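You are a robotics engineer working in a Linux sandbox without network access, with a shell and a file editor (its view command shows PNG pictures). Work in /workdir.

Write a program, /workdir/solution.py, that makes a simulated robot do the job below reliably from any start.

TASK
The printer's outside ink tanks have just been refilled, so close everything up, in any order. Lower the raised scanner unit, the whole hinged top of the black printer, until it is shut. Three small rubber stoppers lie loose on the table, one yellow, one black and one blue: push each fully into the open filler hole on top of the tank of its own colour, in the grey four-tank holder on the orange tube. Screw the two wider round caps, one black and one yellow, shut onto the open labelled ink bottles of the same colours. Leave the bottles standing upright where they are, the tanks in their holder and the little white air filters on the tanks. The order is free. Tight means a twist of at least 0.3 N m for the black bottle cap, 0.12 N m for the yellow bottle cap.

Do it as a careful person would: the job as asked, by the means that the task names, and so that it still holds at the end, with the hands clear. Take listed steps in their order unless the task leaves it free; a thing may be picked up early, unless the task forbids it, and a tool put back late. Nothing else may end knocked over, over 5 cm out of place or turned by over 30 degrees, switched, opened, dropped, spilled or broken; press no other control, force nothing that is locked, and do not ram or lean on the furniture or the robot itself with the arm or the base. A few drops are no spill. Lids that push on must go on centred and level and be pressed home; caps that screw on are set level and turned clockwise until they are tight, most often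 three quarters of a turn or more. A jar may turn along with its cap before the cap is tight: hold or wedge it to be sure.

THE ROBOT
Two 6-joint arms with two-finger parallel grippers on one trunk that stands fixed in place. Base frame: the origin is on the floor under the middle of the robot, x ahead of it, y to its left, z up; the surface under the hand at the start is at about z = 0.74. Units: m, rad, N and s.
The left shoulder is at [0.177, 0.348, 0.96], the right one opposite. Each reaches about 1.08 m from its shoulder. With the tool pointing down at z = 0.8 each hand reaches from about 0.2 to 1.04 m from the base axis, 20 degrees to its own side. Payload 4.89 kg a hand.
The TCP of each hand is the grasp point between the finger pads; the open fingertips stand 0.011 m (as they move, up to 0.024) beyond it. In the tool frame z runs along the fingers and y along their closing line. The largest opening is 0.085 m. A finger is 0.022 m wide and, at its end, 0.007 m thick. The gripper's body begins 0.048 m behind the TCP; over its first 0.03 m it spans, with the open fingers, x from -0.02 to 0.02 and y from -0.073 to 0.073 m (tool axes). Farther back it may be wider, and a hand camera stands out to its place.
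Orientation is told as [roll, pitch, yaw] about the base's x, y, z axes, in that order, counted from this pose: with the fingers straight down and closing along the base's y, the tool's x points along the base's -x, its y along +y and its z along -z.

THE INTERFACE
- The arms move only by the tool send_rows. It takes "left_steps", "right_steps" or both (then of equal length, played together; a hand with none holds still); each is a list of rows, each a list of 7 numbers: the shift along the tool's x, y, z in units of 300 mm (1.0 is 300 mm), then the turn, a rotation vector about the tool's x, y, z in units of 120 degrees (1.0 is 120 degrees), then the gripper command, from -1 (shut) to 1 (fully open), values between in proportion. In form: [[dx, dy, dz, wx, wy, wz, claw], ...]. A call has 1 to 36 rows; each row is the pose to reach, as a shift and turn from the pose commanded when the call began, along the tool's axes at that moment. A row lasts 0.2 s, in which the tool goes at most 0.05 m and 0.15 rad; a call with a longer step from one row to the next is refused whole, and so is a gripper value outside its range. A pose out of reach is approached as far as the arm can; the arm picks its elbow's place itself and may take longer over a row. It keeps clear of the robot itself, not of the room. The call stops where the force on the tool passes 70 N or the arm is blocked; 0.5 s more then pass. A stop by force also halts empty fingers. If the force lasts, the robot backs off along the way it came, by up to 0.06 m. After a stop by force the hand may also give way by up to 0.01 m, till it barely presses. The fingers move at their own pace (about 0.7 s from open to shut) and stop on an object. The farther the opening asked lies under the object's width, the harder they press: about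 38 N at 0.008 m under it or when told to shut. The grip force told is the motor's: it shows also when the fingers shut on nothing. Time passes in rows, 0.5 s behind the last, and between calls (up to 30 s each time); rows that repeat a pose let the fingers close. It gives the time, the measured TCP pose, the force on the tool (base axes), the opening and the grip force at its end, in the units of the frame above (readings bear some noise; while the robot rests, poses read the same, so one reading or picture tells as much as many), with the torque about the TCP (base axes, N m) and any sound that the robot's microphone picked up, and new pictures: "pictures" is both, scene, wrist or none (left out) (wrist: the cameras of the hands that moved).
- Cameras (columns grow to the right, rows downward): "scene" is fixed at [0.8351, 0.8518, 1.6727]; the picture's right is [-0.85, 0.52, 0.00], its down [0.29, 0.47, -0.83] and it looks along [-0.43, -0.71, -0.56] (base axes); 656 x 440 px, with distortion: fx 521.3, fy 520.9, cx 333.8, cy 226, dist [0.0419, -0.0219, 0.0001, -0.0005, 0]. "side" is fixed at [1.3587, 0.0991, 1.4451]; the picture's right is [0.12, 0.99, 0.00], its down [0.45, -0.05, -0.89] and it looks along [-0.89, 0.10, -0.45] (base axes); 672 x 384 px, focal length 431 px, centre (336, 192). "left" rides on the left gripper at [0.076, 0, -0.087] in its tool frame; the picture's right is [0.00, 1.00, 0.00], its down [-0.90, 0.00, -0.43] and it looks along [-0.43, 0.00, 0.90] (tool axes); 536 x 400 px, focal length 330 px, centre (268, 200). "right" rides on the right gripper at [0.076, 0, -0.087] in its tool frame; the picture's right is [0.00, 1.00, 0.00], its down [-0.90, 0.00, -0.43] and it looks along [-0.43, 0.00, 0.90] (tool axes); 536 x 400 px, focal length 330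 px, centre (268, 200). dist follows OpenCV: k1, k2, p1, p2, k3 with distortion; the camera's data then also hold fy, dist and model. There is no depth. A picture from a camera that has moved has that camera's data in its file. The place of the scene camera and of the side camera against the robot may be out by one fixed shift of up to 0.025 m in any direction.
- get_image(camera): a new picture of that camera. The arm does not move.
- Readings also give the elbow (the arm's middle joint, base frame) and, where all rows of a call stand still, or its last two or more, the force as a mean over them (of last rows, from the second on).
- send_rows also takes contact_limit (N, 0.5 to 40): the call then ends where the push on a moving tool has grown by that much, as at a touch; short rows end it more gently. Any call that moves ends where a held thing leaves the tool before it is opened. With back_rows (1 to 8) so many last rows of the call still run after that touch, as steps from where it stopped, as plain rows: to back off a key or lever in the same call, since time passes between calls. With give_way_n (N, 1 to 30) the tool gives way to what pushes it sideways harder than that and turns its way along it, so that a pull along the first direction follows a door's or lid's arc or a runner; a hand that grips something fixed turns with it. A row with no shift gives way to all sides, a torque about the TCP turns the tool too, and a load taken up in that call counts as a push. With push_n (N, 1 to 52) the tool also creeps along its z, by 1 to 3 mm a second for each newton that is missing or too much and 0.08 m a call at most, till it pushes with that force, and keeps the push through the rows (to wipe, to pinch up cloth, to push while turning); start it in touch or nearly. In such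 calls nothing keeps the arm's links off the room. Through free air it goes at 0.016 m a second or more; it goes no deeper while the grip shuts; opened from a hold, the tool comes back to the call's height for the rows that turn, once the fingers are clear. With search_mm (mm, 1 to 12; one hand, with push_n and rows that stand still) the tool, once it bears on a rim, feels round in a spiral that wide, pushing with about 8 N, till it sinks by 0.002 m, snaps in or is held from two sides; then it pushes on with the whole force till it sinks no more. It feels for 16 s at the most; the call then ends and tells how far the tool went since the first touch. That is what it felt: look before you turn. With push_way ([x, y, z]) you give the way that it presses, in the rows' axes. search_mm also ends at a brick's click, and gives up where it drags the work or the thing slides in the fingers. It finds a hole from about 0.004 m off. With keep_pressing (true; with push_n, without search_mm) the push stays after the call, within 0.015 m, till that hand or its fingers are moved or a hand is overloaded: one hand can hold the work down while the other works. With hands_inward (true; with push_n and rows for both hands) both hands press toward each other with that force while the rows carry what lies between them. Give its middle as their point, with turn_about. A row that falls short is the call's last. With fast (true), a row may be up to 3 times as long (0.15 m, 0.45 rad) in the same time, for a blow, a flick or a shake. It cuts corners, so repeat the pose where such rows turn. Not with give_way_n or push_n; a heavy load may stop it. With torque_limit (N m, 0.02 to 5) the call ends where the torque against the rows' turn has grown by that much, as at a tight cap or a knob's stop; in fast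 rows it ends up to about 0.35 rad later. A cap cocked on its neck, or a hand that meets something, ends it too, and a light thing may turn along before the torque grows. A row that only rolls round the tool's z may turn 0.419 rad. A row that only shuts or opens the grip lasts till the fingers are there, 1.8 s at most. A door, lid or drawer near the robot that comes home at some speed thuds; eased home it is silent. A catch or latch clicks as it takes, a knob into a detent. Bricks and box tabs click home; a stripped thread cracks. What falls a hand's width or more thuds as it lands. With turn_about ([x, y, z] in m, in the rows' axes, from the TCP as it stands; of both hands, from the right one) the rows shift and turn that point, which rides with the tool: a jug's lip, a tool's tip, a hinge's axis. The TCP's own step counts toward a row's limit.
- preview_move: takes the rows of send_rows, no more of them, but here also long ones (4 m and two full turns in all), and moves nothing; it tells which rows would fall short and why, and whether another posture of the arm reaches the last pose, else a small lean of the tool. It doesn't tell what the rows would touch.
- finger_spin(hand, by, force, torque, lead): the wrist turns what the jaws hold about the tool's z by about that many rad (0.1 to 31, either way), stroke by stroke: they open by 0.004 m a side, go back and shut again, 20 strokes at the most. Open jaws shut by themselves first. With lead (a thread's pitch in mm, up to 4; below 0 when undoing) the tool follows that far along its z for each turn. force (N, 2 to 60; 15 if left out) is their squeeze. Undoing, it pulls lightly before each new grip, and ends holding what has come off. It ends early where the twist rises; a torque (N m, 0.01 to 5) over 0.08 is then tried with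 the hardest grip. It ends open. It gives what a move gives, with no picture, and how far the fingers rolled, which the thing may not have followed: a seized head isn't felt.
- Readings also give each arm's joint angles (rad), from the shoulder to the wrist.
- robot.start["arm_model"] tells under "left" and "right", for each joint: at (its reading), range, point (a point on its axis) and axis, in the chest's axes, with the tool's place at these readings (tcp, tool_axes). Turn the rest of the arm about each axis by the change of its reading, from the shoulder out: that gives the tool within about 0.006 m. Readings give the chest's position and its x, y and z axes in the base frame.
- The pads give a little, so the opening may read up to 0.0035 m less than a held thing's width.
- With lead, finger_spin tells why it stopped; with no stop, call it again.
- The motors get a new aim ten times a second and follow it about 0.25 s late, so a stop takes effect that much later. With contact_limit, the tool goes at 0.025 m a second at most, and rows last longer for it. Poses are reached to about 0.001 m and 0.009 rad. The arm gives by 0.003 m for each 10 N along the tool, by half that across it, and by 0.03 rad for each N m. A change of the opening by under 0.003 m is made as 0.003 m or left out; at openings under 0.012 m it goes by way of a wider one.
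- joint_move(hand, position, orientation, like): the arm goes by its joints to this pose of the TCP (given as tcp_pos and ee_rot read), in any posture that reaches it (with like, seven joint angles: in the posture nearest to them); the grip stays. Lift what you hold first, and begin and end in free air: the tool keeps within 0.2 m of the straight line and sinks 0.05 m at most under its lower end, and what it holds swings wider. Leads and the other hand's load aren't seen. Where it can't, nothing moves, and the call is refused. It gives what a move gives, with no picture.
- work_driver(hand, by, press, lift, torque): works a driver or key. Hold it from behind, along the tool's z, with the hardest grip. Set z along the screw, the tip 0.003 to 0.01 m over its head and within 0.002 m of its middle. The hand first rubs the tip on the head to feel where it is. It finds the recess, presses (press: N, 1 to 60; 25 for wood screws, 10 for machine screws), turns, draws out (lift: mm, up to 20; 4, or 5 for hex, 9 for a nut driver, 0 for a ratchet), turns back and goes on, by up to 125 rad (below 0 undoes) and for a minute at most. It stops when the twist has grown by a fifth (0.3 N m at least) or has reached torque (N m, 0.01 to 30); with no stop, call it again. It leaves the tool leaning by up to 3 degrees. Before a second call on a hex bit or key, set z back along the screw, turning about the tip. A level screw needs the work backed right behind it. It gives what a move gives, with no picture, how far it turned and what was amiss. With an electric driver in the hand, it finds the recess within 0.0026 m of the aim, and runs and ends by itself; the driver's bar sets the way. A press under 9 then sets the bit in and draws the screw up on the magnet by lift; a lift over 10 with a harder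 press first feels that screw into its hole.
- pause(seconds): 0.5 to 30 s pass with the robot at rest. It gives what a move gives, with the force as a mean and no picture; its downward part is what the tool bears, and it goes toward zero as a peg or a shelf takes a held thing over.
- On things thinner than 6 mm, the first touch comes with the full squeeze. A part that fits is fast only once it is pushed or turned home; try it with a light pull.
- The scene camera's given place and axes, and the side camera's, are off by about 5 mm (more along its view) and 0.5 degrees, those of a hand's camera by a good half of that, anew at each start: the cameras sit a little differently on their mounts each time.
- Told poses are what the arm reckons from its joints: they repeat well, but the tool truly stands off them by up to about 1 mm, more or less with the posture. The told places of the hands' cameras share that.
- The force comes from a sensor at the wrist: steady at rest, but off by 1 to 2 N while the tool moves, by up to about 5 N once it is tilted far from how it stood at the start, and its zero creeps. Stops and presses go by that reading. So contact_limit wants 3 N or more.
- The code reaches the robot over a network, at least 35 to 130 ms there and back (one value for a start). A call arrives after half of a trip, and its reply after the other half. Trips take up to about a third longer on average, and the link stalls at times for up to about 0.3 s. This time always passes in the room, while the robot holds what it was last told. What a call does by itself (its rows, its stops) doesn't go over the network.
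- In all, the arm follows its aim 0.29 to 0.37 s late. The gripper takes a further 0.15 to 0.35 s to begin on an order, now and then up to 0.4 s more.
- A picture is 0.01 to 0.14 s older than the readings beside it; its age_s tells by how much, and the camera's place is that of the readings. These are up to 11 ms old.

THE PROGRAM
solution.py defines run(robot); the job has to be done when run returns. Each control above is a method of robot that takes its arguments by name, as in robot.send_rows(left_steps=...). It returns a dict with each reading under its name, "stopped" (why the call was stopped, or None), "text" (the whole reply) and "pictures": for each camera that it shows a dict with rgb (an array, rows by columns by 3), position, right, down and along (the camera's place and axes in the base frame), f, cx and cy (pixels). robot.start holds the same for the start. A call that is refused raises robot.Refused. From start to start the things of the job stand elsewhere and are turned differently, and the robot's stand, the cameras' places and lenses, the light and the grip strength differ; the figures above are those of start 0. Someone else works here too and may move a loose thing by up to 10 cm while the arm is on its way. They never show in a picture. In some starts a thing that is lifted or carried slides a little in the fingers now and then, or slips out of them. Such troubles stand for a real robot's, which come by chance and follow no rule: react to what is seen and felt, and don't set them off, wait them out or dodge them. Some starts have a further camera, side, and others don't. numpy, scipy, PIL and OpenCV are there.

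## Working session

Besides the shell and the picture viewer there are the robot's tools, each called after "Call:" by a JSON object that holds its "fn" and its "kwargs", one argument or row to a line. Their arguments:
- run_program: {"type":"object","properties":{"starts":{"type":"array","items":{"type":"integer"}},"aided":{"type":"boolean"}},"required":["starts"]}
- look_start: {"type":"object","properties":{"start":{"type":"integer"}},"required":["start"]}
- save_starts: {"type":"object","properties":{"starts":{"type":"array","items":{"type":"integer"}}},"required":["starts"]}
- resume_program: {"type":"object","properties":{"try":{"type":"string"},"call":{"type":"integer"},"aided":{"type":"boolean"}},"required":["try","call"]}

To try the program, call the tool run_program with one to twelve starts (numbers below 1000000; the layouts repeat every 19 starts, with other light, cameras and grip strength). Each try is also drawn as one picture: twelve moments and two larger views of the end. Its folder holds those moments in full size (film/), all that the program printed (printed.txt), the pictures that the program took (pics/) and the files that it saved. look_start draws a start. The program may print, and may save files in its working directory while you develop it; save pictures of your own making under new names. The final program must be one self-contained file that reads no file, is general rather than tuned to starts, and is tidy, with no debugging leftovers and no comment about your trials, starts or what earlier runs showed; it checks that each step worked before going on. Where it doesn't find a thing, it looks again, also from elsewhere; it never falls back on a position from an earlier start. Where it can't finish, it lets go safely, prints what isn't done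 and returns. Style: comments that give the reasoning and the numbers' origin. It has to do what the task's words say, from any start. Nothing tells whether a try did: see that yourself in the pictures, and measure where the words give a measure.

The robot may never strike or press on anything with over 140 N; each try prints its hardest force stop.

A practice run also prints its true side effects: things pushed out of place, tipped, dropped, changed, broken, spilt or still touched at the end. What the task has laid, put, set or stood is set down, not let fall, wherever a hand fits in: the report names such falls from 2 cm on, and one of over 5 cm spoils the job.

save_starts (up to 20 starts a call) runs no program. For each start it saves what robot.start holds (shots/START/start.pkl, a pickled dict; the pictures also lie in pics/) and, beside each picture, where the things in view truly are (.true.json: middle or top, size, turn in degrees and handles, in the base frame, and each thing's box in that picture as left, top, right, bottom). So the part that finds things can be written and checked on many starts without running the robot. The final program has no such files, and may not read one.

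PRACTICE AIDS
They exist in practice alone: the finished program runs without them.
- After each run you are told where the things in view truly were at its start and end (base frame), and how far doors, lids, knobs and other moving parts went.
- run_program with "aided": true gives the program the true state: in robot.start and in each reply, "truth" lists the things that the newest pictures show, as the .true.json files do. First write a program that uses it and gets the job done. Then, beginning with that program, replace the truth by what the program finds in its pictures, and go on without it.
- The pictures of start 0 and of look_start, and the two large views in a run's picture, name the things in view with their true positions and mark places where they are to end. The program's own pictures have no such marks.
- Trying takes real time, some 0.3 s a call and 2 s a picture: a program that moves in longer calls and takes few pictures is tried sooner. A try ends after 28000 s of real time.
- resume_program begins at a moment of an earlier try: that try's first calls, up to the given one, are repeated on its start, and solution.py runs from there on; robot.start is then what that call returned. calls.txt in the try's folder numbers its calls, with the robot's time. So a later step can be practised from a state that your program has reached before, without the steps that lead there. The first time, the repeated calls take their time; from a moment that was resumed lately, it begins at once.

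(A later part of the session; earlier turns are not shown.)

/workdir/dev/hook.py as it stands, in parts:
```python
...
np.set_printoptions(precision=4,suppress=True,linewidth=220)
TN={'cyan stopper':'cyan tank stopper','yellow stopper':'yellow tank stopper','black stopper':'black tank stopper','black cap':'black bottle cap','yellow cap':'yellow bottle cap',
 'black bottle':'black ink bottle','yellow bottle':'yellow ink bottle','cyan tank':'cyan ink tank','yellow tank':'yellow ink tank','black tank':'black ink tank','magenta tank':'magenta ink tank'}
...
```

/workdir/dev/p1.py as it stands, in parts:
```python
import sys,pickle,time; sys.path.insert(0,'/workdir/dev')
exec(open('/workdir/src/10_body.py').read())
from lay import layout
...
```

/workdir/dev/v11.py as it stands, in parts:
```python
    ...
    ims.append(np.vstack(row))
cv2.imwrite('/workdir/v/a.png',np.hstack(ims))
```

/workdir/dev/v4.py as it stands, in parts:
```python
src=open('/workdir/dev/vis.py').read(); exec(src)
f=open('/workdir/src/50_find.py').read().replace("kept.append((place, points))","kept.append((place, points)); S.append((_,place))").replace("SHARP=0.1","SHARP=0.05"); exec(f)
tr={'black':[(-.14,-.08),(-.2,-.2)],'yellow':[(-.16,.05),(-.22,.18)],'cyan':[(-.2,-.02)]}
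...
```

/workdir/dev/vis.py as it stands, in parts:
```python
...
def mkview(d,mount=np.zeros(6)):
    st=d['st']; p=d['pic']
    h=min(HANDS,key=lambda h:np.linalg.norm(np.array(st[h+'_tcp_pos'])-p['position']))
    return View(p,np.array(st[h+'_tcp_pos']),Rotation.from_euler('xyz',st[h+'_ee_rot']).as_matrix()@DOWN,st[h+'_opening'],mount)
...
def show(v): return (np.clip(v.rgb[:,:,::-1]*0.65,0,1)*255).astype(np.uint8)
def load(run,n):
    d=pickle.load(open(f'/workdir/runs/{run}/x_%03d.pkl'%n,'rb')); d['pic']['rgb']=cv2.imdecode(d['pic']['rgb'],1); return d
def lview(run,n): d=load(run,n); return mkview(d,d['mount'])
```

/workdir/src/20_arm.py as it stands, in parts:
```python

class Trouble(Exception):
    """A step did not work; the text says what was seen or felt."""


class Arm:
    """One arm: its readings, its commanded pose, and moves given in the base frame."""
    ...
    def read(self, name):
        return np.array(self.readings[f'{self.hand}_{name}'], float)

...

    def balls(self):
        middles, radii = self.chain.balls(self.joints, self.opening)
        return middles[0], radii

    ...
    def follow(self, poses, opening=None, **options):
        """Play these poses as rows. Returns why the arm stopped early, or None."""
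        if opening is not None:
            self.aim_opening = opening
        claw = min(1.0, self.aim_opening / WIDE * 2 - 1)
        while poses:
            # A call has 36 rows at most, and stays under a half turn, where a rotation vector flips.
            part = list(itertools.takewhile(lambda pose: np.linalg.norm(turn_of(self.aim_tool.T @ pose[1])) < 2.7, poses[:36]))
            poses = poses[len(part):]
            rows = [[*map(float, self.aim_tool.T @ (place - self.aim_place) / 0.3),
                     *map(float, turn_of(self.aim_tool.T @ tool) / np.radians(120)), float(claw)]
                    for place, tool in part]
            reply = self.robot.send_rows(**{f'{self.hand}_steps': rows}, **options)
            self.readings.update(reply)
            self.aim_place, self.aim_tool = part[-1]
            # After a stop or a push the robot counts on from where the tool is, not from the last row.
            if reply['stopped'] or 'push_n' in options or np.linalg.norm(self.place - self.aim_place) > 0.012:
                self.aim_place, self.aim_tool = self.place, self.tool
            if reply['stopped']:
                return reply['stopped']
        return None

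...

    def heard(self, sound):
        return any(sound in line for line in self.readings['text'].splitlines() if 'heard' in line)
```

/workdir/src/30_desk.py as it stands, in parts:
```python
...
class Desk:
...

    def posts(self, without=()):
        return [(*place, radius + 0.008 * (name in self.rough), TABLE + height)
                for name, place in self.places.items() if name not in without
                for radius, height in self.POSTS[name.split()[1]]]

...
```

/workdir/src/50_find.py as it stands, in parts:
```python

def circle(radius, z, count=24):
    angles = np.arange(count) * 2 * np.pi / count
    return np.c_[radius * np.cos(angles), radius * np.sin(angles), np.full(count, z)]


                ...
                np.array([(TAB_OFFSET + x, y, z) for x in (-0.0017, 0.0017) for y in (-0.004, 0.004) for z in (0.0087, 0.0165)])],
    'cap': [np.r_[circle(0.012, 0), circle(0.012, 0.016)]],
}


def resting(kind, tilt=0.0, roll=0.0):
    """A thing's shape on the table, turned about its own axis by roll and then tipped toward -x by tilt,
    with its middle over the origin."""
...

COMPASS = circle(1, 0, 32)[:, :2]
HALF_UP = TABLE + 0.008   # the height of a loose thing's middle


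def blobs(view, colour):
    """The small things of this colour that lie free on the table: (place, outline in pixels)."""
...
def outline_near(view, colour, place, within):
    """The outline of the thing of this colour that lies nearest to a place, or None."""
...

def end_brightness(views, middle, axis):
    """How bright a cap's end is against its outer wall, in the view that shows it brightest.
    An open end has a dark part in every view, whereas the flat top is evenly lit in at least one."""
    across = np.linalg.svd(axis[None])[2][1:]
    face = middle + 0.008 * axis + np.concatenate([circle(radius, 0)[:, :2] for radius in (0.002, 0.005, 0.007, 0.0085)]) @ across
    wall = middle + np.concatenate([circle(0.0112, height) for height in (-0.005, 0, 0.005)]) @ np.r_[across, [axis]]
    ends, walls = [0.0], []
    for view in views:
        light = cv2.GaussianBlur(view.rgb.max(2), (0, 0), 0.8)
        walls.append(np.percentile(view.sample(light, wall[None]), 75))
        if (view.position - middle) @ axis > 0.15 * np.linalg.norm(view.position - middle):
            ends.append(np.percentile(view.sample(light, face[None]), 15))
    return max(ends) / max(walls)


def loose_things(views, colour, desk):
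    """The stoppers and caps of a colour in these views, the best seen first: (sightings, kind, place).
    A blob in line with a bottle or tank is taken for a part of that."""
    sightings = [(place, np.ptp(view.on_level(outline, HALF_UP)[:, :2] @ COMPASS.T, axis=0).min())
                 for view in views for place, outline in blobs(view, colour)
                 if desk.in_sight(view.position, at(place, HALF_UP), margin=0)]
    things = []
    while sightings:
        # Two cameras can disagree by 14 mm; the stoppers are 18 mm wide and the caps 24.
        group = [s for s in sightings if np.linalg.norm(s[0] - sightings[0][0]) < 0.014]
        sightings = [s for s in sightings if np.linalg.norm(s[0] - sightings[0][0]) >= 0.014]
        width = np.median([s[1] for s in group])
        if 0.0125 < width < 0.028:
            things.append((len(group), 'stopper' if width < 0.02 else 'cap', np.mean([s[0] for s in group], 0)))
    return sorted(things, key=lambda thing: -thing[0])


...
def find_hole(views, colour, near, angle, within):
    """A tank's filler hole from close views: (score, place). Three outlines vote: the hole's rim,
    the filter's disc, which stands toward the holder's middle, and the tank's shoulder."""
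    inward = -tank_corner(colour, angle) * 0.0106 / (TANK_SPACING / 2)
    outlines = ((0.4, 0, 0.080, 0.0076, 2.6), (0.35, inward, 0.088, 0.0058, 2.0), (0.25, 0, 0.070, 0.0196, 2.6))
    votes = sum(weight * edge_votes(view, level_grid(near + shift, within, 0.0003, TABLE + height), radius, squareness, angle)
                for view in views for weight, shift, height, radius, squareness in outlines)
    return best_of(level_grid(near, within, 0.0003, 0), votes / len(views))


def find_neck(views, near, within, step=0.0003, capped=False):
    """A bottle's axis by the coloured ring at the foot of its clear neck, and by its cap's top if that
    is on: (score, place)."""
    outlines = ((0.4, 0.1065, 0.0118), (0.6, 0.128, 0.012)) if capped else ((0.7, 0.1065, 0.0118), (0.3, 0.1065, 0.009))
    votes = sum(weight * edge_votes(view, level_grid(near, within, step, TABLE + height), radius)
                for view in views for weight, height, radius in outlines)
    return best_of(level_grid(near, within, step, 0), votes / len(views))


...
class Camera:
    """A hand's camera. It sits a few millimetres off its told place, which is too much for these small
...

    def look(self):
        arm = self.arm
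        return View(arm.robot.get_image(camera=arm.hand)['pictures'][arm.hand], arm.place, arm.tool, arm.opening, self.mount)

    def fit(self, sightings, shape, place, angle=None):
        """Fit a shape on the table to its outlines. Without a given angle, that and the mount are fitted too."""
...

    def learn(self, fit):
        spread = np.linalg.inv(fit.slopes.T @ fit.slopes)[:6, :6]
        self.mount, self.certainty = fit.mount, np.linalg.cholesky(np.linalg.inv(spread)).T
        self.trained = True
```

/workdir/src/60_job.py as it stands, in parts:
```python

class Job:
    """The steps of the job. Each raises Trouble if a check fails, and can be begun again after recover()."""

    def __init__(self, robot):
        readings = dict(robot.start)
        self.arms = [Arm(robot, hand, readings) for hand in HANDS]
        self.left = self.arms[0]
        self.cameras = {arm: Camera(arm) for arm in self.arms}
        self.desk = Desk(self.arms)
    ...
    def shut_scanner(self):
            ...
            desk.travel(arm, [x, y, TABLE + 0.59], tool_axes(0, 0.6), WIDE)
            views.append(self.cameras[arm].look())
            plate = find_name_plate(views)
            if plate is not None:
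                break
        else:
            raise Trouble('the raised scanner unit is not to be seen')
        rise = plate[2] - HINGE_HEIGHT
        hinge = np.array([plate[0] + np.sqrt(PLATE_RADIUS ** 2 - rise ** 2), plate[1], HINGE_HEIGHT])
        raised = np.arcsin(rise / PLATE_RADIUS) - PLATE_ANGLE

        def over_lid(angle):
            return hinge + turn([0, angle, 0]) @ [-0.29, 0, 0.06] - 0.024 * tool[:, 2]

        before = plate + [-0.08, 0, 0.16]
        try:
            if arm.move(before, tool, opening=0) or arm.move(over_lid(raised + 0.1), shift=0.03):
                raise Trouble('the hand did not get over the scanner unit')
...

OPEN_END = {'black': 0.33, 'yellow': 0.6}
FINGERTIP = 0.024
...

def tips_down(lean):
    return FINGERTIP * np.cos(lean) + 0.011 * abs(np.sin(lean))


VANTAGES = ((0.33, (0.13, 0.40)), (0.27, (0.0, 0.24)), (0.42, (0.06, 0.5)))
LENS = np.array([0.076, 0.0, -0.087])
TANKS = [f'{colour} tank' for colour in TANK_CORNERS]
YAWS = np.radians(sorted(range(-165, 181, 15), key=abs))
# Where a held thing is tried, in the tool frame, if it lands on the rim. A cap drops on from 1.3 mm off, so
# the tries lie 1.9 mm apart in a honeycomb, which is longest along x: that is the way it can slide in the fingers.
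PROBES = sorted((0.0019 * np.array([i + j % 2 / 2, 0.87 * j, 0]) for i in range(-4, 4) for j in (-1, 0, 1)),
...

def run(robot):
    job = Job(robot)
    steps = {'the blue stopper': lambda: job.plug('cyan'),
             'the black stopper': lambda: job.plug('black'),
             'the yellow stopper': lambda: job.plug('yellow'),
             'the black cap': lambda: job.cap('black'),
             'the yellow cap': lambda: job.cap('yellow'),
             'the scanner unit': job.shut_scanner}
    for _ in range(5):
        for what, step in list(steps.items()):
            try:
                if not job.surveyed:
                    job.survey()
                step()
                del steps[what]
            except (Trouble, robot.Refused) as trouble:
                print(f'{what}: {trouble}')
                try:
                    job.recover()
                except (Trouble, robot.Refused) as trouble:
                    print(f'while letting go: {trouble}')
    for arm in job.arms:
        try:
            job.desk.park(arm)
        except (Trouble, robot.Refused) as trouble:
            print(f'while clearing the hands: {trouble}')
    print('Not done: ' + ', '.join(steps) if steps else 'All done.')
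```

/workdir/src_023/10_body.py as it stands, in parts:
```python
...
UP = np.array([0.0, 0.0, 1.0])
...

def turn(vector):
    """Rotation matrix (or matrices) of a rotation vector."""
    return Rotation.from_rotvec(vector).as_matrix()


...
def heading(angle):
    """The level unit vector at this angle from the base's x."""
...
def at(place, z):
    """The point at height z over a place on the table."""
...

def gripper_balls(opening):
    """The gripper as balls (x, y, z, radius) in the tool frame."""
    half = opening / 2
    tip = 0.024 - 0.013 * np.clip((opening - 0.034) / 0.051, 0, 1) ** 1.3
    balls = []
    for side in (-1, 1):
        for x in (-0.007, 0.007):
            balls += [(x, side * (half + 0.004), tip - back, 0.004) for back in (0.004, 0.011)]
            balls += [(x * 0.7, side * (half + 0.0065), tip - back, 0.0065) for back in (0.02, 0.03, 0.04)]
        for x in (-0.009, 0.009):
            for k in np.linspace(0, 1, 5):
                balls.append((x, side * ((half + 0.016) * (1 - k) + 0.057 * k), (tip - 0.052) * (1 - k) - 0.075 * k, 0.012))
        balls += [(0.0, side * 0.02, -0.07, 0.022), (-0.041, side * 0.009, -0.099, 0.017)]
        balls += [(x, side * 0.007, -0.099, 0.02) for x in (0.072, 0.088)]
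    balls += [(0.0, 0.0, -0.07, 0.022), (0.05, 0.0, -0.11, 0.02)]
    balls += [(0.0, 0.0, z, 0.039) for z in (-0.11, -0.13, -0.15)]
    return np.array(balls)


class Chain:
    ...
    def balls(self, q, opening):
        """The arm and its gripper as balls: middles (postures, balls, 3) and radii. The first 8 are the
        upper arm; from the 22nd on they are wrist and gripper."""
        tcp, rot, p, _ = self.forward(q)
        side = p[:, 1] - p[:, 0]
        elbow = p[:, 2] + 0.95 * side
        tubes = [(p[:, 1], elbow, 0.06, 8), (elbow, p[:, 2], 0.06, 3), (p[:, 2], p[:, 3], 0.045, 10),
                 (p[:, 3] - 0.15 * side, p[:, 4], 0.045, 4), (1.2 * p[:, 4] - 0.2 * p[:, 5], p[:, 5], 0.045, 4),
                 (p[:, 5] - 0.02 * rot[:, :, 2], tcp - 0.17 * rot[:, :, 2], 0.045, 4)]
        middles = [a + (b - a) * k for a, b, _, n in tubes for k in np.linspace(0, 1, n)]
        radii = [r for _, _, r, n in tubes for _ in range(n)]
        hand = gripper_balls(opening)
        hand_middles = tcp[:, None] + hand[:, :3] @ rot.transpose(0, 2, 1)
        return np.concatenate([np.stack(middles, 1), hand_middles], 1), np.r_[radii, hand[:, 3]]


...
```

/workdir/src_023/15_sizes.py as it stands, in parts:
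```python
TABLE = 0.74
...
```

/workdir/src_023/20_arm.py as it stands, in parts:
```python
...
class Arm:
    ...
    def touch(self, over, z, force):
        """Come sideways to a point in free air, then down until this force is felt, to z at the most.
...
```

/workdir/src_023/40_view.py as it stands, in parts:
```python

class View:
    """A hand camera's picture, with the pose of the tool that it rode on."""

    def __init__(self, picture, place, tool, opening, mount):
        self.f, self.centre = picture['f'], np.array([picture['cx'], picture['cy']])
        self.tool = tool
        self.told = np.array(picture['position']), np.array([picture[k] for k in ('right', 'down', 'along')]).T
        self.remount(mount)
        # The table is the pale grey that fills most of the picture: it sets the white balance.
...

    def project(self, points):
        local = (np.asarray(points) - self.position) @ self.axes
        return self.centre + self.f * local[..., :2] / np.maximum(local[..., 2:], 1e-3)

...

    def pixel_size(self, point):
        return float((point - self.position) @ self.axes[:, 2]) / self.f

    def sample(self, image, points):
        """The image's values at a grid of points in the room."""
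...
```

```bash
cd /workdir && cat dev/vis.py dev/v12.py; ls dev
```

```text
import sys,pickle,time,types,glob; sys.path.insert(0,'/workdir/dev')
for f in sorted(glob.glob('/workdir/src/*.py')): exec(open(f).read())
np.set_printoptions(precision=4,suppress=True,linewidth=200)
RUNS=[1,4,6,8,9,12,13,16,17,18]
import functools
@functools.cache
def meta(k): return pickle.load(open(f'/workdir/runs/010_start{k}/meta.pkl','rb'))
def mkview(d,mount=np.zeros(6)):
    st=d['st']; p=d['pic']
    h=min(HANDS,key=lambda h:np.linalg.norm(np.array(st[h+'_tcp_pos'])-p['position']))
    return View(p,np.array(st[h+'_tcp_pos']),Rotation.from_euler('xyz',st[h+'_ee_rot']).as_matrix()@DOWN,st[h+'_opening'],mount)
def view(k,t,mount=np.zeros(6)): return mkview(pickle.load(open(f'/workdir/runs/010_start{k}/x_{t}.pkl','rb')),mount)
def show(v): return (np.clip(v.rgb[:,:,::-1]*0.65,0,1)*255).astype(np.uint8)
def load(run,n):
    d=pickle.load(open(f'/workdir/runs/{run}/x_%03d.pkl'%n,'rb')); d['pic']['rgb']=cv2.imdecode(d['pic']['rgb'],1); return d
def lview(run,n): d=load(run,n); return mkview(d,d['mount'])
import sys,re,os; sys.path.insert(0,'/workdir/dev')
exec(open('/workdir/dev/vis.py').read())
def face(view, middle, axis):
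    across=np.linalg.svd(axis[None])[2][1:]
    disc=np.concatenate([circle(r,0)[:,:2] for r in (0.002,0.005,0.007,0.0085)])@across+middle+0.008*axis
    wall=np.concatenate([circle(0.0112,0)[:,:2]@across+middle+h*axis for h in (-0.005,0,0.005)])
    eye=view.position-middle; eye/=np.linalg.norm(eye)
    light=cv2.GaussianBlur(view.rgb.max(2),(0,0),0.8)
    d,w=(view.sample(light,p[None])[0] for p in (disc,wall))
    return eye@axis,np.percentile(d,15),np.percentile(d,85),np.percentile(w,75)
for run in sorted(os.path.basename(r) for p in ('021*','023*','028*','030*') for r in glob.glob('/workdir/runs/'+p)):
    L=open(f'/workdir/runs/{run}/log.txt').read().split('\n')
    for i,l in enumerate(L):
        m=re.search(r'#(\d+) measured (\w+) (\w+) cap \[(.*?)\].*(?:tab|angle) (-?\d+)',l)
        if not m: continue
        n,col=int(m[1]),m[3]; p=np.array(eval(m[4])); a=np.radians(int(m[5]))
        ns=[j for j in range(n,0,-1) if os.path.exists(f'/workdir/runs/{run}/x_%03d.pkl'%j)][:3]
        nxt=[j for j in range(n+1,n+20) if os.path.exists(f'/workdir/runs/{run}/x_%03d.pkl'%j)]
        mount=load(run,nxt[0] if nxt else n)['mount']
        t=[t for j in ns for t in load(run,j)['truth'] if t['name']==f'{col} bottle cap']; tilt=t[0]['tilt'] if t else 0
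        vs=[mkview(load(run,j),mount) for j in ns]
        out=[]
        for axis in ([UP] if tilt%180==0 else [heading(a),-heading(a)]):
            r=[face(v,at(p,TABLE+(0.008 if tilt%180==0 else 0.012)),axis) for v in vs]
            out.append(' '.join('(%.1f %.2f %.2f %.2f|%.2f)'%(*x,x[1]/max(x[2],x[3])) for x in r if x[0]>0.1))
        if run<'028' or run>'029' or n<20: print(run[4:],col[:3],tilt,' // '.join(out))
a1.py
a2.py
a3.py
a4.py
a5.py
base.py
c2.py
c3.py
crop.py
e1.py
e2.py
e3.py
e4.py
e5.py
e6.py
e7.py
ev.py
h.py
hook.py
kin.py
lay.py
lg.py
m1.py
m2.py
m3.py
m4.py
m5.py
mock.py
mounts.pkl
p1.py
p2.py
q.py
rect.py
sheet.py
v1.py
v10.py
v11.py
v12.py
v2.py
v3.py
v4.py
v5.py
v6.py
v7.py
v8.py
v9.py
vis.py
why.py
why2.py
why3.py
why4.py
x1.py
x2.py
x3.py
x30.py
x31.py
x32.py
x4.py
x5.py
xhead.py
```

```bash
cd /workdir && cat > dev/v13.py <<'E'
exec(open('/workdir/dev/vis.py').read())
run='031_start12'
def crop(n,name,z=None):
    d=load(run,n); v=mkview(d,d['mount']); t=[t for t in d['truth'] if t['name']==name]
    if not t: return np.zeros((240,240,3),np.uint8)
    u,w=v.project(np.array(t[0]['centre'])).astype(int)
    im=cv2.copyMakeBorder(show(v),40,40,40,40,0)[w:w+80,u:u+80]
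    im=cv2.resize(im,(240,240),interpolation=cv2.INTER_CUBIC); cv2.putText(im,f"{n} {t[0]['tilt']} {t[0]['yaw']}",(3,14),0,0.5,(0,0,255)); return im
rows=[[crop(n,'yellow bottle cap') for n in ns] for ns in ([62,64,66,68,70,72],[87,89,91,93,95,97])]
rows.append([crop(n,'yellow tank stopper') for n in (712,714,716)]+[crop(n,'yellow bottle cap') for n in (14,16,18)])
cv2.imwrite('/workdir/v/a.png',np.vstack([np.hstack(r) for r in rows]))
print([t for t in load(run,716)['truth'] if 'yellow tank st' in t['name']])
E
python dev/v13.py
```

```text
[{'name': 'yellow tank stopper', 'centre': [0.484, -0.027, 0.749], 'size': [0.018, 0.018, 0.017], 'yaw': 162.0, 'tilt': 50, 'foot_top_z': [0.733, 0.764]}]
```

View /workdir/v/a.png

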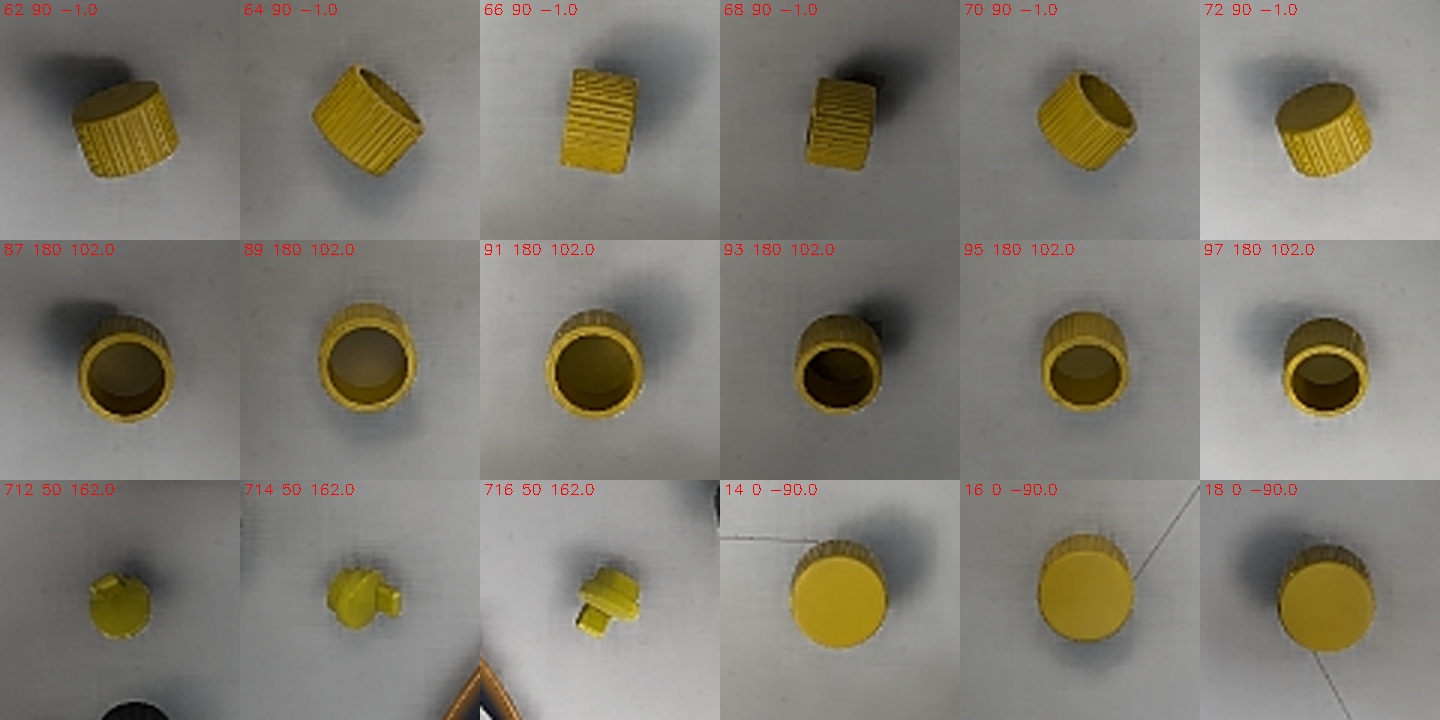

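```bash
cd /workdir && cat > dev/v12.py <<'E'
import sys,re,os; sys.path.insert(0,'/workdir/dev')
exec(open('/workdir/dev/vis.py').read())
def even(views, middle, axis):
    across=np.linalg.svd(axis[None])[2][1:]
    disc=np.concatenate([circle(r,0)[:,:2] for r in (0.002,0.005,0.007,0.0085)])@across+middle+0.008*axis
    rim=circle(0.0106,0,48)[:,:2]@across+middle+0.008*axis
    out=[]
    for view in views:
        eye=view.position-middle; eye/=np.linalg.norm(eye)
        if eye@axis<0.15: continue
        light=cv2.GaussianBlur(view.rgb.max(2),(0,0),0.6)
        d,r=(view.sample(light,p[None])[0] for p in (disc,rim))
        out.append((eye@axis,np.percentile(d,15)/max(np.percentile(d,85),np.percentile(r,50))))
    return out
for run in sorted(os.path.basename(r) for p in ('021*','023*','028*','030*','031*') for r in glob.glob('/workdir/runs/'+p)):
    L=open(f'/workdir/runs/{run}/log.txt').read().split('\n')
    for i,l in enumerate(L):
        m=re.search(r'#(\d+) measured (\w+) (\w+) cap \[(.*?)\].*(?:tab|angle) (-?\d+)',l)
        if not m: continue
        n,col=int(m[1]),m[3]; p=np.array(eval(m[4])); a=np.radians(int(m[5]))
        k=[re.search(r'fit (\d)',x) for x in L[max(i-5,0):i]]; k=max([int(x[1]) for x in k if x] or [3])
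        ns=[j for j in range(n,0,-1) if os.path.exists(f'/workdir/runs/{run}/x_%03d.pkl'%j)][:k]
        nxt=[j for j in range(n+1,n+20) if os.path.exists(f'/workdir/runs/{run}/x_%03d.pkl'%j)]
        mount=load(run,nxt[0] if nxt else n)['mount']
        t=[t for j in ns for t in load(run,j)['truth'] if t['name']==f'{col} bottle cap']; tilt=t[0]['tilt'] if t else 0
        vs=[mkview(load(run,j),mount) for j in ns]
        out=[]
        for axis in ([UP] if tilt%180==0 else [heading(a),-heading(a)]):
            mid=at(p,TABLE+(0.008 if tilt%180==0 else 0.012))
            r=even(vs,mid,axis)
            out.append('%.2f | %.2f '%(end_brightness(vs,mid,axis),max([x[1] for x in r] or [0]))+' '.join('(%.1f %.2f)'%x for x in r if tilt%180))
        print(run[:3],run[9:],col[:3],tilt,' // '.join(out))
E
python dev/v12.py | sort -k3,4
```

```text
021 19 bla 0 0.67 | 0.73 
021 22 bla 0 0.60 | 0.75 
021 22 bla 0 0.69 | 0.79 
023 19 bla 0 0.66 | 0.70 
023 20 bla 0 0.74 | 0.89 
023 20 bla 0 0.91 | 0.90 
023 21 bla 0 0.77 | 0.92 
023 23 bla 0 0.61 | 0.84 
023 23 bla 0 0.64 | 0.74 
023 24 bla 0 0.64 | 0.81 
023 25 bla 0 0.71 | 0.86 
028 0 bla 0 0.37 | 0.80 
028 0 bla 0 0.60 | 0.75 
028 0 bla 0 0.61 | 0.73 
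028 0 bla 0 0.63 | 0.75 
028 0 bla 0 0.67 | 0.78 
030 12 bla 0 0.49 | 0.80 
030 12 bla 0 0.79 | 0.91 
031 12 bla 0 0.71 | 0.89 
030 12 bla 180 0.15 | 0.22 
031 12 bla 180 0.36 | 0.68 
031 12 bla 180 0.40 | 0.68 
030 12 bla 89 0.10 | 0.05 (0.3 0.05) // 1.00 | 0.86 (0.3 0.86)
030 12 bla 90 0.89 | 0.58 (0.3 0.58) // 0.19 | 0.18 (0.3 0.18)
021 19 yel 0 0.97 | 0.97 
021 19 yel 0 0.99 | 0.96 
021 19 yel 0 1.00 | 0.97 
021 19 yel 0 1.01 | 0.90 
021 22 yel 0 1.00 | 0.97 
023 19 yel 0 1.00 | 0.97 
023 20 yel 0 0.99 | 0.97 
023 21 yel 0 1.00 | 0.98 
023 23 yel 0 1.00 | 0.95 
023 24 yel 0 1.01 | 0.94 
023 25 yel 0 1.01 | 0.98 
028 0 yel 0 0.99 | 0.94 
028 0 yel 0 0.99 | 0.96 
028 0 yel 0 0.99 | 0.98 
028 0 yel 0 1.00 | 0.95 
028 0 yel 0 1.00 | 0.97 
030 12 yel 0 1.00 | 0.98 
031 12 yel 0 1.00 | 0.98 
031 12 yel 180 0.49 | 0.48 
031 12 yel 180 0.49 | 0.50 
031 12 yel 180 0.50 | 0.47 
031 12 yel 180 0.51 | 0.49 
031 12 yel 180 0.53 | 0.52 
031 12 yel 180 0.53 | 0.54 
030 12 yel 89 0.09 | 0.37 (0.3 0.37) // 0.69 | 0.88 (0.2 0.88)
030 12 yel 89 0.11 | 0.41 (0.3 0.41) // 0.67 | 0.88 (0.2 0.88)
030 12 yel 89 0.12 | 0.37 (0.3 0.37) // 0.71 | 0.90 (0.2 0.90)
030 12 yel 89 0.69 | 0.93 (0.2 0.93) // 0.10 | 0.25 (0.3 0.25)
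031 12 yel 90 0.44 | 0.81 (0.5 0.81) (0.3 0.81) // 0.52 | 0.73 (0.4 0.60) (0.2 0.73)
031 12 yel 90 0.44 | 0.86 (0.5 0.80) (0.3 0.86) // 0.46 | 0.63 (0.4 0.60) (0.2 0.63)
031 12 yel 90 0.44 | 0.86 (0.5 0.82) (0.3 0.86) // 0.46 | 0.62 (0.4 0.61) (0.2 0.62)
031 12 yel 90 0.45 | 0.78 (0.5 0.78) (0.3 0.77) // 0.45 | 0.62 (0.4 0.58) (0.2 0.62)
031 12 yel 90 0.45 | 0.82 (0.5 0.82) (0.3 0.81) // 0.53 | 0.69 (0.4 0.69) (0.2 0.68)
031 12 yel 90 0.46 | 0.88 (0.5 0.82) (0.3 0.88) // 0.54 | 0.69 (0.4 0.64) (0.2 0.69)
```

```bash
cd /workdir && python - <<'E'
import re
s=open('dev/v12.py').read()
s=s.replace("mount=load(run,nxt[0] if nxt else n)['mount']","mount=np.array(eval(l.split('mount ')[1]))/1000")
open('dev/v12.py','w').write(s)
E
python dev/v12.py | sort -k3,4 | grep bla
cat > dev/v14.py <<'E'
exec(open('/workdir/dev/vis.py').read())
run='031_start12'
class A: pass
cam=Camera(None); cam.mount=np.array([-2.3, -0.2, -3.3, -0.4, 2.8, 1.1])/1000; cam.certainty=np.diag([1/0.0005]*3+[1/0.001]*3)
p=np.array([0.484,-0.027])
vs=[lview(run,n) for n in (712,714,716)]
si=[(v,outline_near(v,'yellow',p,0.02)) for v in vs]
for t,r in [(0,0),(145,0)]+[(t,r) for t in (40,50,60) for r in (0,90,135,180,225,270)]:
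    f=cam.fit(si,resting('stopper',np.radians(t),np.radians(r)),p); print(t,r,'%.2f %.2f'%(f.cost,f.miss*1000),f.place,np.degrees(f.angle).round())
E
python dev/v14.py
```

```text
021 19 bla 0 0.66 | 0.75 
021 22 bla 0 0.60 | 0.75 
021 22 bla 0 0.68 | 0.82 
023 19 bla 0 0.66 | 0.72 
023 20 bla 0 0.74 | 0.89 
023 20 bla 0 0.91 | 0.90 
023 21 bla 0 0.77 | 0.92 
023 23 bla 0 0.61 | 0.84 
023 23 bla 0 0.64 | 0.73 
023 24 bla 0 0.64 | 0.81 
023 25 bla 0 0.71 | 0.84 
028 0 bla 0 0.60 | 0.75 
028 0 bla 0 0.61 | 0.72 
028 0 bla 0 0.61 | 0.76 
028 0 bla 0 0.63 | 0.75 
028 0 bla 0 0.66 | 0.77 
030 12 bla 0 0.71 | 0.76 
030 12 bla 0 0.79 | 0.91 
031 12 bla 0 0.72 | 0.89 
030 12 bla 180 0.15 | 0.21 
031 12 bla 180 0.18 | 0.24 
031 12 bla 180 0.22 | 0.20 
030 12 bla 89 0.11 | 0.05 (0.3 0.05) // 1.01 | 0.89 (0.3 0.89)
030 12 bla 90 0.89 | 0.59 (0.3 0.59) // 0.20 | 0.19 (0.3 0.19)
0 0 3.92 0.68 [ 0.4824 -0.0269] 44.0
145 0 4.15 0.58 [ 0.4829 -0.0263] -136.0
40 0 4.06 0.52 [ 0.4833 -0.0263] -138.0
40 90 3.66 0.47 [ 0.4831 -0.0263] -130.0
40 135 3.27 0.42 [ 0.4829 -0.0262] -125.0
40 180 2.81 0.28 [ 0.483  -0.0264] -145.0
40 225 3.24 0.40 [ 0.4833 -0.0264] -151.0
40 270 3.45 0.48 [ 0.4835 -0.0264] -158.0
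50 0 4.23 0.43 [ 0.4832 -0.0263] -140.0
50 90 3.94 0.47 [ 0.483  -0.0263] -139.0
50 135 3.44 0.52 [ 0.4829 -0.0261] -133.0
50 180 2.18 0.27 [ 0.483  -0.0265] -143.0
50 225 3.29 0.42 [ 0.4833 -0.0265] -148.0
50 270 3.67 0.43 [ 0.4833 -0.0265] -149.0
60 0 4.50 0.83 [ 0.4835 -0.0263] -147.0
60 90 4.40 0.63 [ 0.4826 -0.025 ] -100.0
60 135 3.86 0.74 [ 0.4827 -0.0257] -126.0
60 180 2.48 0.38 [ 0.483  -0.0264] -142.0
60 225 3.71 0.74 [ 0.4835 -0.0267] -163.0
60 270 4.28 0.78 [ 0.484  -0.0264] -157.0
```

```bash
cd /workdir && rm -rf src_031 && cp -r src src_031 && cat > src/05_head.py <<'E'
"""Close up a refilled printer: three tank stoppers, two bottle caps and the scanner unit.

Everything is found with the hand cameras, first roughly from high up and then to about a millimetre
from three sides close by. The last millimetre is found by touch.
  - A stopper is taken by its tab, pushed into its tank until it snaps, and pressed home from above.
  - A cap is set level on its neck, then turned until the wanted twist is read while the other hand
    holds the bottle.
  - The scanner unit is pressed down along its hinge's arc until it bears the hand.
A step whose check fails is left for later: the hands are emptied, the desk is surveyed afresh, and a
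part that has fallen over is stood up again. Units are m, rad, N and s, in the robot's base frame.
"""
import collections
import itertools

import cv2
import numpy as np
from scipy import ndimage
from scipy.optimize import least_squares
from scipy.spatial.transform import Rotation

# ---- The robot, from its description.
HANDS = ('left', 'right')
UP = np.array([0.0, 0.0, 1.0])
DOWN = np.diag([-1.0, 1.0, -1.0])        # the tool's axes (columns) at roll = pitch = yaw = 0
LENS = np.array([0.076, 0.0, -0.087])    # a hand camera's place in the tool frame
WIDE = 0.085                             # the largest opening
FINGERTIP = 0.024                        # how far nearly shut fingertips stand beyond the TCP
HALF_FINGER = 0.011                      # half a finger's width
TABLE = 0.74

# ---- The parts, from their sizes. Heights count from the table. A *_GRIP is the TCP's height in that
# grasp, a *_WIDTH the opening that it reads, and an *_OPEN the opening with which the fingers come and go.
# A stopper is a plug under an 18 mm flange, whose top is 8.7 mm high and bears a tab 7.8 mm high.
TAB_OFFSET = 0.0045                      # from the stopper's axis
TAB_GRIP, TAB_WIDTH, TAB_OPEN = 0.0357, 0.0037, 0.016   # the fingertips 3 mm over the flange
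FLANGE_GRIP, FLANGE_WIDTH, FLANGE_OPEN = 0.0275, 0.0175, 0.03
STOPPER_RISE = 0.0765                    # how much higher it stands in its tank than on the table
# A cap is 24 mm wide and 16 mm high.
CAP_GRIP, CAP_WIDTH, CAP_OPEN = 0.0265, 0.0235, 0.036   # the fingertips 2.5 mm over its rim
CAP_RISE = 0.110                         # how much higher it stands when tight than on the table
HALF_UP = TABLE + 0.008                  # the height of a loose stopper's or cap's middle
SIDE_GRIPS = {'cap': (CAP_GRIP, CAP_OPEN, CAP_WIDTH), 'stopper': (FLANGE_GRIP, FLANGE_OPEN, FLANGE_WIDTH)}
# The ways (tilt, roll) in which they can lie. A stopper rests on its plug, on its tab and the far edge of
# its flange, on that edge alone, or on plug and flange like a cone, which rolls.
RESTS = {'cap': np.radians([(0, 0), (90, 0)]),
         'stopper': np.radians([(0, 0), (145, 0), (90, 180), (50, 180), (50, 90), (50, 270)])}
# A bottle is 41 mm wide, and is held just under its shoulder, where the hand stays off the table.
BOTTLE_GRIP, BOTTLE_WIDTH, BOTTLE_OPEN = 0.062, 0.0405, 0.07
BOTTLE_INK, TANK_INK = 0.07, 0.045       # the heights at which their ink is looked for
# The four tanks stand in a square, in these corners of the holder's own frame. The blue ink is cyan.
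TANK_SPACING = 0.0445
TANK_CORNERS = {'black': (-1, -1), 'yellow': (-1, 1), 'cyan': (1, -1), 'magenta': (1, 1)}
TANKS = [f'{colour} tank' for colour in TANK_CORNERS]
# The scanner unit turns about a hinge along the printer's back. The maker's name on its front is
# this wide, lies this far from the hinge, and stands at this angle over it when the unit is shut.
HINGE_HEIGHT = TABLE + 0.146
NAME_WIDTH, NAME_RADIUS, NAME_ANGLE = 0.045, 0.329, 0.11

# ---- The way of working.
LOOK = TABLE + 0.16                      # the TCP's height for close views: 0.8 mm a pixel on the table
CARRY = TABLE + 0.18                     # a held part then passes 15 mm over the bottles
VANTAGES = ((0.33, (0.13, 0.40)), (0.27, (0.0, 0.24)), (0.42, (0.06, 0.5)))   # x, and each hand's two y
YAWS = np.radians(sorted(range(-165, 181, 15), key=abs))                      # the least turned first
TWIST = {'black': 0.45, 'yellow': 0.2}   # the 0.3 and 0.12 N m asked for, and half as much again or more
STROKE = 1.7                             # of the turning hand; its camera then stays off the holding arm
TIP_LEAN = np.radians(62)                # as far as a hand can lie over before its body meets the table
OPEN_END = {'black': 0.48, 'yellow': 0.72}   # halfway between the evenness of a cap's open end and its top
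# Where a held thing is tried, in the tool frame, if it lands on the rim. A cap drops on from 1.3 mm off, so
# the tries lie 1.9 mm apart in a honeycomb, which is longest along x: that is the way it can slide in the fingers.
PROBES = sorted((0.0019 * np.array([i + j % 2 / 2, 0.87 * j, 0]) for i in range(-4, 4) for j in (-1, 0, 1)),
                key=lambda beside: np.hypot(beside[0], 1.1 * beside[1]))


class Trouble(Exception):
    """A step did not work; the text says what was seen or felt."""
E
rm src/15_sizes.py
python - <<'E'
import re
def sub(path, pairs):
    s=open(path).read()
    for a,b in pairs:
        assert s.count(a)==1,(path,a,s.count(a))
        s=s.replace(a,b)
    open(path,'w').write(s)
s=open('src/10_body.py').read()
s='\n\n# ---- Geometry\n\n'+s[s.index('def turn(vector)'):]
open('src/10_body.py','w').write(s)
sub('src/10_body.py',[
('''def gripper_balls(opening):
    """The gripper as balls (x, y, z, radius) in the tool frame."""
    half = opening / 2
    tip = 0.024 - 0.013 * np.clip((opening - 0.034) / 0.051, 0, 1) ** 1.3
''','''def tips_down(lean):
    """How far the lowest corner of leaning fingertips hangs under the TCP."""
    return FINGERTIP * np.cos(lean) + HALF_FINGER * abs(np.sin(lean))


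def gripper_balls(opening):
    """The gripper as balls (x, y, z, radius) in the tool frame: fingers, their links, palm, camera and body."""
    half = opening / 2
    tip = FINGERTIP - 0.013 * np.clip((opening - 0.034) / 0.051, 0, 1) ** 1.3   # wide fingers swing back
'''),
('''        side = p[:, 1] - p[:, 0]
''','''        side = p[:, 1] - p[:, 0]   # the upper arm runs beside the forearm, offset as the shoulder is
'''),
])
sub('src/20_arm.py',[
('''class Trouble(Exception):
    """A step did not work; the text says what was seen or felt."""


''','# ---- Moving\n\n'),
('''        claw = min(1.0, self.aim_opening / WIDE * 2 - 1)
''','''        claw = min(1.0, self.aim_opening / WIDE * 2 - 1)
'''),
('''    def heard(self, sound):
''','''    def heard(self, sound):
        """Whether the microphone picked this sound up during the last call."""
'''),
('''    def balls(self):
''','''    def balls(self):
        """The room that the arm takes up now."""
'''),
])
sub('src/30_desk.py',[
('''    def posts(self, without=()):
''','''    def posts(self, without=()):
        """The known things as upright cylinders (x, y, radius, top)."""
'''),
])
sub('src/40_view.py',[('class View:','# ---- Seeing\n\nclass View:'),
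('''    def project(self, points):
''','''    def project(self, points):
        """The pixels at which these points appear."""
'''),
('''    def pixel_size(self, point):
''','''    def pixel_size(self, point):
        """How wide a pixel is at this point's distance."""
'''),
])
s=open('src/50_find.py').read()
a=s.index('def end_brightness'); b=s.index('def loose_things')
s=s[:a]+'''def end_evenness(views, middle, axis):
    """A cap's end at its darkest against its brightest, in the view that shows it most even.
    An open end has a dark part inside a bright rim in every view; the flat top is evenly lit in at least one."""
    across = np.linalg.svd(axis[None])[2][1:]
    face, rim = (middle + 0.008 * axis + np.concatenate([circle(radius, 0)[:, :2] for radius in radii]) @ across
                 for radii in ((0.002, 0.005, 0.007, 0.0085), (0.0106,)))
    best = 0.0
    for view in views:
        if (view.position - middle) @ axis > 0.15 * np.linalg.norm(view.position - middle):   # not seen edge-on
            light = cv2.GaussianBlur(view.rgb.max(2), (0, 0), 0.6)
            dark, bright = np.percentile(view.sample(light, face[None]), (15, 85))
            best = max(best, dark / max(bright, np.median(view.sample(light, rim[None])), 1e-3))
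    return best


'''+s[b:]
open('src/50_find.py','w').write(s)
sub('src/50_find.py',[
('''def circle(radius, z, count=24):
''','''def circle(radius, z, count=24):
    """Points on a level circle round the z axis."""
'''),
('''COMPASS = circle(1, 0, 32)[:, :2]
HALF_UP = TABLE + 0.008   # the height of a loose thing's middle


''',''),
('''    'cap': [np.r_[circle(0.012, 0), circle(0.012, 0.016)]],
}
''','''    'cap': [np.r_[circle(0.012, 0), circle(0.012, 0.016)]],
}
COMPASS = circle(1, 0, 32)[:, :2]   # the directions in which an outline's reach is taken
'''),
('''    def learn(self, fit):
''','''    def learn(self, fit):
        """Keep a fit's mounting error, and how sure it is, as the start for the next fit."""
'''),
('''    def look(self):
''','''    def look(self):
        """A new view from where the hand is."""
'''),
('''    outlines = ((0.4, 0, 0.080,''','''    # weight, shift, height, radius, squareness
    outlines = ((0.4, 0, 0.080,'''),
('''    outlines = ((0.4, 0.1065,''','''    # weight, height, radius
    outlines = ((0.4, 0.1065,'''),
])
s=open('src/60_job.py').read()
a=s.index("OPEN_END = {"); b=s.index('def run(robot)')
s=s[:a]+s[b:]
s=s.replace('PLATE_RADIUS','NAME_RADIUS').replace('PLATE_ANGLE','NAME_ANGLE').replace('end_brightness','end_evenness')
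s=s.replace('class Job:','# ---- The job\n\nclass Job:')
open('src/60_job.py','w').write(s)
E
sed -i 's/end_brightness/end_evenness/' dev/hook.py dev/v12.py; ./build.sh; python -m pyflakes solution.py 2>&1 | head; cat mock.sh; sed -n 1,200p dev/mock.py | head -120
```

```text
1387 solution.py
python3.13: No module named pyflakes
export OMP_NUM_THREADS=1 OPENBLAS_NUM_THREADS=1; (python dev/mock.py "range(0,19,2)" $1 > /tmp/a.txt 2>&1 &  python dev/mock.py "range(1,19,2)" $1 > /tmp/b.txt 2>&1; wait); cat /tmp/a.txt /tmp/b.txt | cut -c1-500 | sed "s/\['All done.'\]/ok/"
exec(open('/workdir/dev/vis.py').read())
from lay import layout
class Refused(Exception): pass
class Mock:
    Refused=Refused
    def __init__(s,k,seed=None):
        s.start=pickle.load(open(f'/workdir/shots/{k}/start.pkl','rb')); T=layout(k); c=s.c=T['cyan tank stopper'][:2]+[0.2,0.02]
        s.P={n+' stopper':T[n+' tank stopper'][:2] for n in ('black','yellow','cyan')}; s.P['black cap']=c+[-0.2,-0.2]; s.P['yellow cap']=c+[-0.22,0.18]
        s.A={'cyan stopper':-0.785,'black stopper':-2.356,'yellow stopper':2.356}
        s.B={n+' bottle':T[n+' ink bottle'][:2] for n in ('black','yellow')}
        if seed is not None:
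            g=np.random.default_rng(seed)
            for n in s.P:
                for i in range(100):
                    p=s.P[n]+heading(g.uniform(0,6.28))[:2]*g.uniform(0.02,0.1)
                    if p[0]>c[0]-0.30 and np.abs(p-c).max()>0.075 and all(np.linalg.norm(p-b)>0.045 for b in s.B.values()) and all(np.linalg.norm(p-o)>0.035 for m,o in s.P.items() if m!=n): s.P[n]=p; break
                if n in s.A: s.A[n]=g.uniform(-3.14,3.14)
        s.ch={h:Chain(s.start,h) for h in HANDS}; s.rd={k:v for k,v in s.start.items() if k!='pictures'}; s.held={h:None for h in HANDS}; s.t=0; s.pics=0; s.turned={}; s.notes=[]; s.done=set()
        s.pose={h:(np.array(s.rd[h+'_tcp_pos']),Rotation.from_euler('xyz',s.rd[h+'_ee_rot']).as_matrix()@DOWN) for h in HANDS}; s.q={h:np.array(s.rd[h+'_joint angles'])[Chain.USED] for h in HANDS}
    def send_rows(s,left_steps=None,right_steps=None,**k):
        h='left' if left_steps else 'right'; rows=np.array(left_steps or right_steps); p0,R0=s.pose[h]; stopped=None
        ps=p0+rows[:,:3]*0.3@R0.T; Rs=R0@turn(rows[:,3:6]*np.radians(120))
        dp=np.linalg.norm(np.diff(np.r_[[p0],ps],axis=0),axis=1); dR=turn_of(np.r_[[R0],Rs[:-1]].transpose(0,2,1)@Rs)
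        pure=(dp<1e-5)&(np.abs(dR[:,:2]).max(1)<1e-4)
        if len(rows)>36 or dp.max()>0.05 or (np.linalg.norm(dR,axis=1)>np.where(pure,0.419,0.15)).any(): raise Refused(f'step {dp.max()} {np.linalg.norm(dR,axis=1).max()}')
        s.t+=0.6+(max(0.2*len(rows),dp.sum()/0.025) if 'contact_limit' in k else 0.2*len(rows))
        held=s.held[h]; p,R=ps[-1].copy(),Rs[-1]
        if 'push_n' in k and not np.abs(dR).max()>1e-4: p[2]-=0.03
        if 'contact_limit' in k or ('push_n' in k and not np.abs(dR).max()>1e-4):
            floor=0
            near_t=np.abs(p[:2]-s.c).max()<0.04; near_b=min(np.linalg.norm(p[:2]-b) for b in s.B.values())
            if p[0]>s.c[0]+0.15: floor=0.965
            elif held and held[0] in s.P: floor=0.8503 if near_t else 0.8805 if near_b<0.0013 else 0.8895 if near_b<0.02 else held[1]
            elif near_t: floor=0.8565
            if p[2]<floor: p[2]=floor; stopped='force' if 'contact_limit' in k else None
        q,room=s.ch[h].inverse(ps,Rs); jump=np.abs(np.diff(np.r_[[s.q[h]],q],axis=0)).max()
        if room.min()<0 or jump>0.6: s.notes.append(f'{h} room {room.min():.2f} jump {jump:.2f} to {p.round(2)}')
        s.q[h]=q[-1]; s.pose[h]=(p,R); op=(rows[-1,6]+1)/2*0.085; tz=0
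        if held and op>held[2]+0.002:
            n=held[0]; s.held[h]=None
            if n in s.P:
                s.P[n]=(p+R@held[3])[:2]; d=R@held[4]; s.A[n]=np.arctan2(d[1],d[0])
                if p[2]>0.82: del s.P[n]
        elif not held and op<0.001:
            for n,x in list(s.P.items())+list(s.B.items()):
                if np.linalg.norm(x-p[:2])<0.008 and p[2]<(0.78 if n in s.P else 0.885):
                    w=0.0235 if 'cap' in n or p[2]>0.86 else 0.0405 if 'bottle' in n else 0.0037 if np.linalg.norm(x-p[:2])>0.003 else 0.0175
                    s.held[h]=(n,p[2],w,R.T@(at(x,p[2])-p),R.T@heading(s.A.get(n,0)))
        elif held and held[0] in s.B and p[2]>0.86:
            s.turned[held[0]]=s.turned.get(held[0],0)+dR[:,2].sum(); tz=max(0,s.turned[held[0]]-4.45)*1.4
            if 'torque_limit' in k and tz>0: R=R@turn(-tz/1.4*UP); s.pose[h]=(p,R); s.turned[held[0]]=4.45; tz=0; stopped='torque'; s.q[h]=s.ch[h].inverse(p,R)[0][0]
        if s.held[h]: op=s.held[h][2]
        q=s.q[h]; s.rd.update({h+'_tcp_pos':p,h+'_ee_rot':Rotation.from_matrix(R@DOWN).as_euler('xyz'),h+'_opening':op,h+'_joint angles':[*q[:2],0,*q[2:]],h+'_wrist_torque':[0,0,tz],'stopped':stopped,'text':'','clock':s.t})
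        return dict(s.rd)
def look(c): M.pics+=1; return c.arm
Camera.look=look
def fit(c,si,kind,place,angle=None):
    n=min(M.P,key=lambda n:np.linalg.norm(M.P[n]-place)); c.trained=True
    if angle is None and len(si)<3: M.notes.append(f'{n}: {len(si)} views')
    return Fit(1,0.0003,kind,M.P[n].copy(),M.A.get(n,0),0,0)
Camera.fit=fit; Camera.learn=lambda *a:0
find_holder=lambda v:(0.6,M.c+0.002,0.0)
bottle_places=lambda v,c:[M.B[c+' bottle']+0.002]
loose_things=lambda v,c,d:[(2 if len(v)>4 or not int(sys.argv[2] if len(sys.argv)>2 else 0) else 1,n.split()[1],p+0.002) for n,p in M.P.items() if n.startswith(c)]
def bare_spots(v):
    g=level_grid((0.42,0),(0.16,0.3),0.01,0)[...,:2].reshape(-1,2); return g[(g[:,0]>M.c[0]-0.29)&(g[:,0]<M.c[0]-0.12)]
outline_near=lambda *a:1; end_brightness=lambda *a:1
def find_hole(v,c,*a):
    if len(v)==2 and c=='black': M.notes.append('tanks 2 views')
    return 0.6,M.c+tank_corner(c,0)
def find_neck(v,near,*a,**k):
    if len(v)==2: M.notes.append('neck 2 views')
    return 0.7,min(M.B.values(),key=lambda b:np.linalg.norm(b-near))
find_name_plate=lambda v:at(M.c+(0.284,0.275),1.087) if len(v)>1 else None
_ma=Job.move_aside
def ma(s,n,*a): M.notes.append('aside '+n); return _ma(s,n,*a)
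Job.move_aside=ma
if __name__=='__main__':
    ks=eval(sys.argv[1]); seed=int(sys.argv[2]) if len(sys.argv)>2 else None
    for k in ks:
        M=Mock(k,None if seed is None else seed*100+k); t0=time.time(); print(k,end=': ')
        _p=print; out=[]; print=lambda *a:out.append(' '.join(map(str,a))); run(M); print=_p
        print('t %.0f pics %d cpu %.0f'%(M.t,M.pics,time.time()-t0),list(dict.fromkeys(out)),list(dict.fromkeys(M.notes)),flush=True)
```

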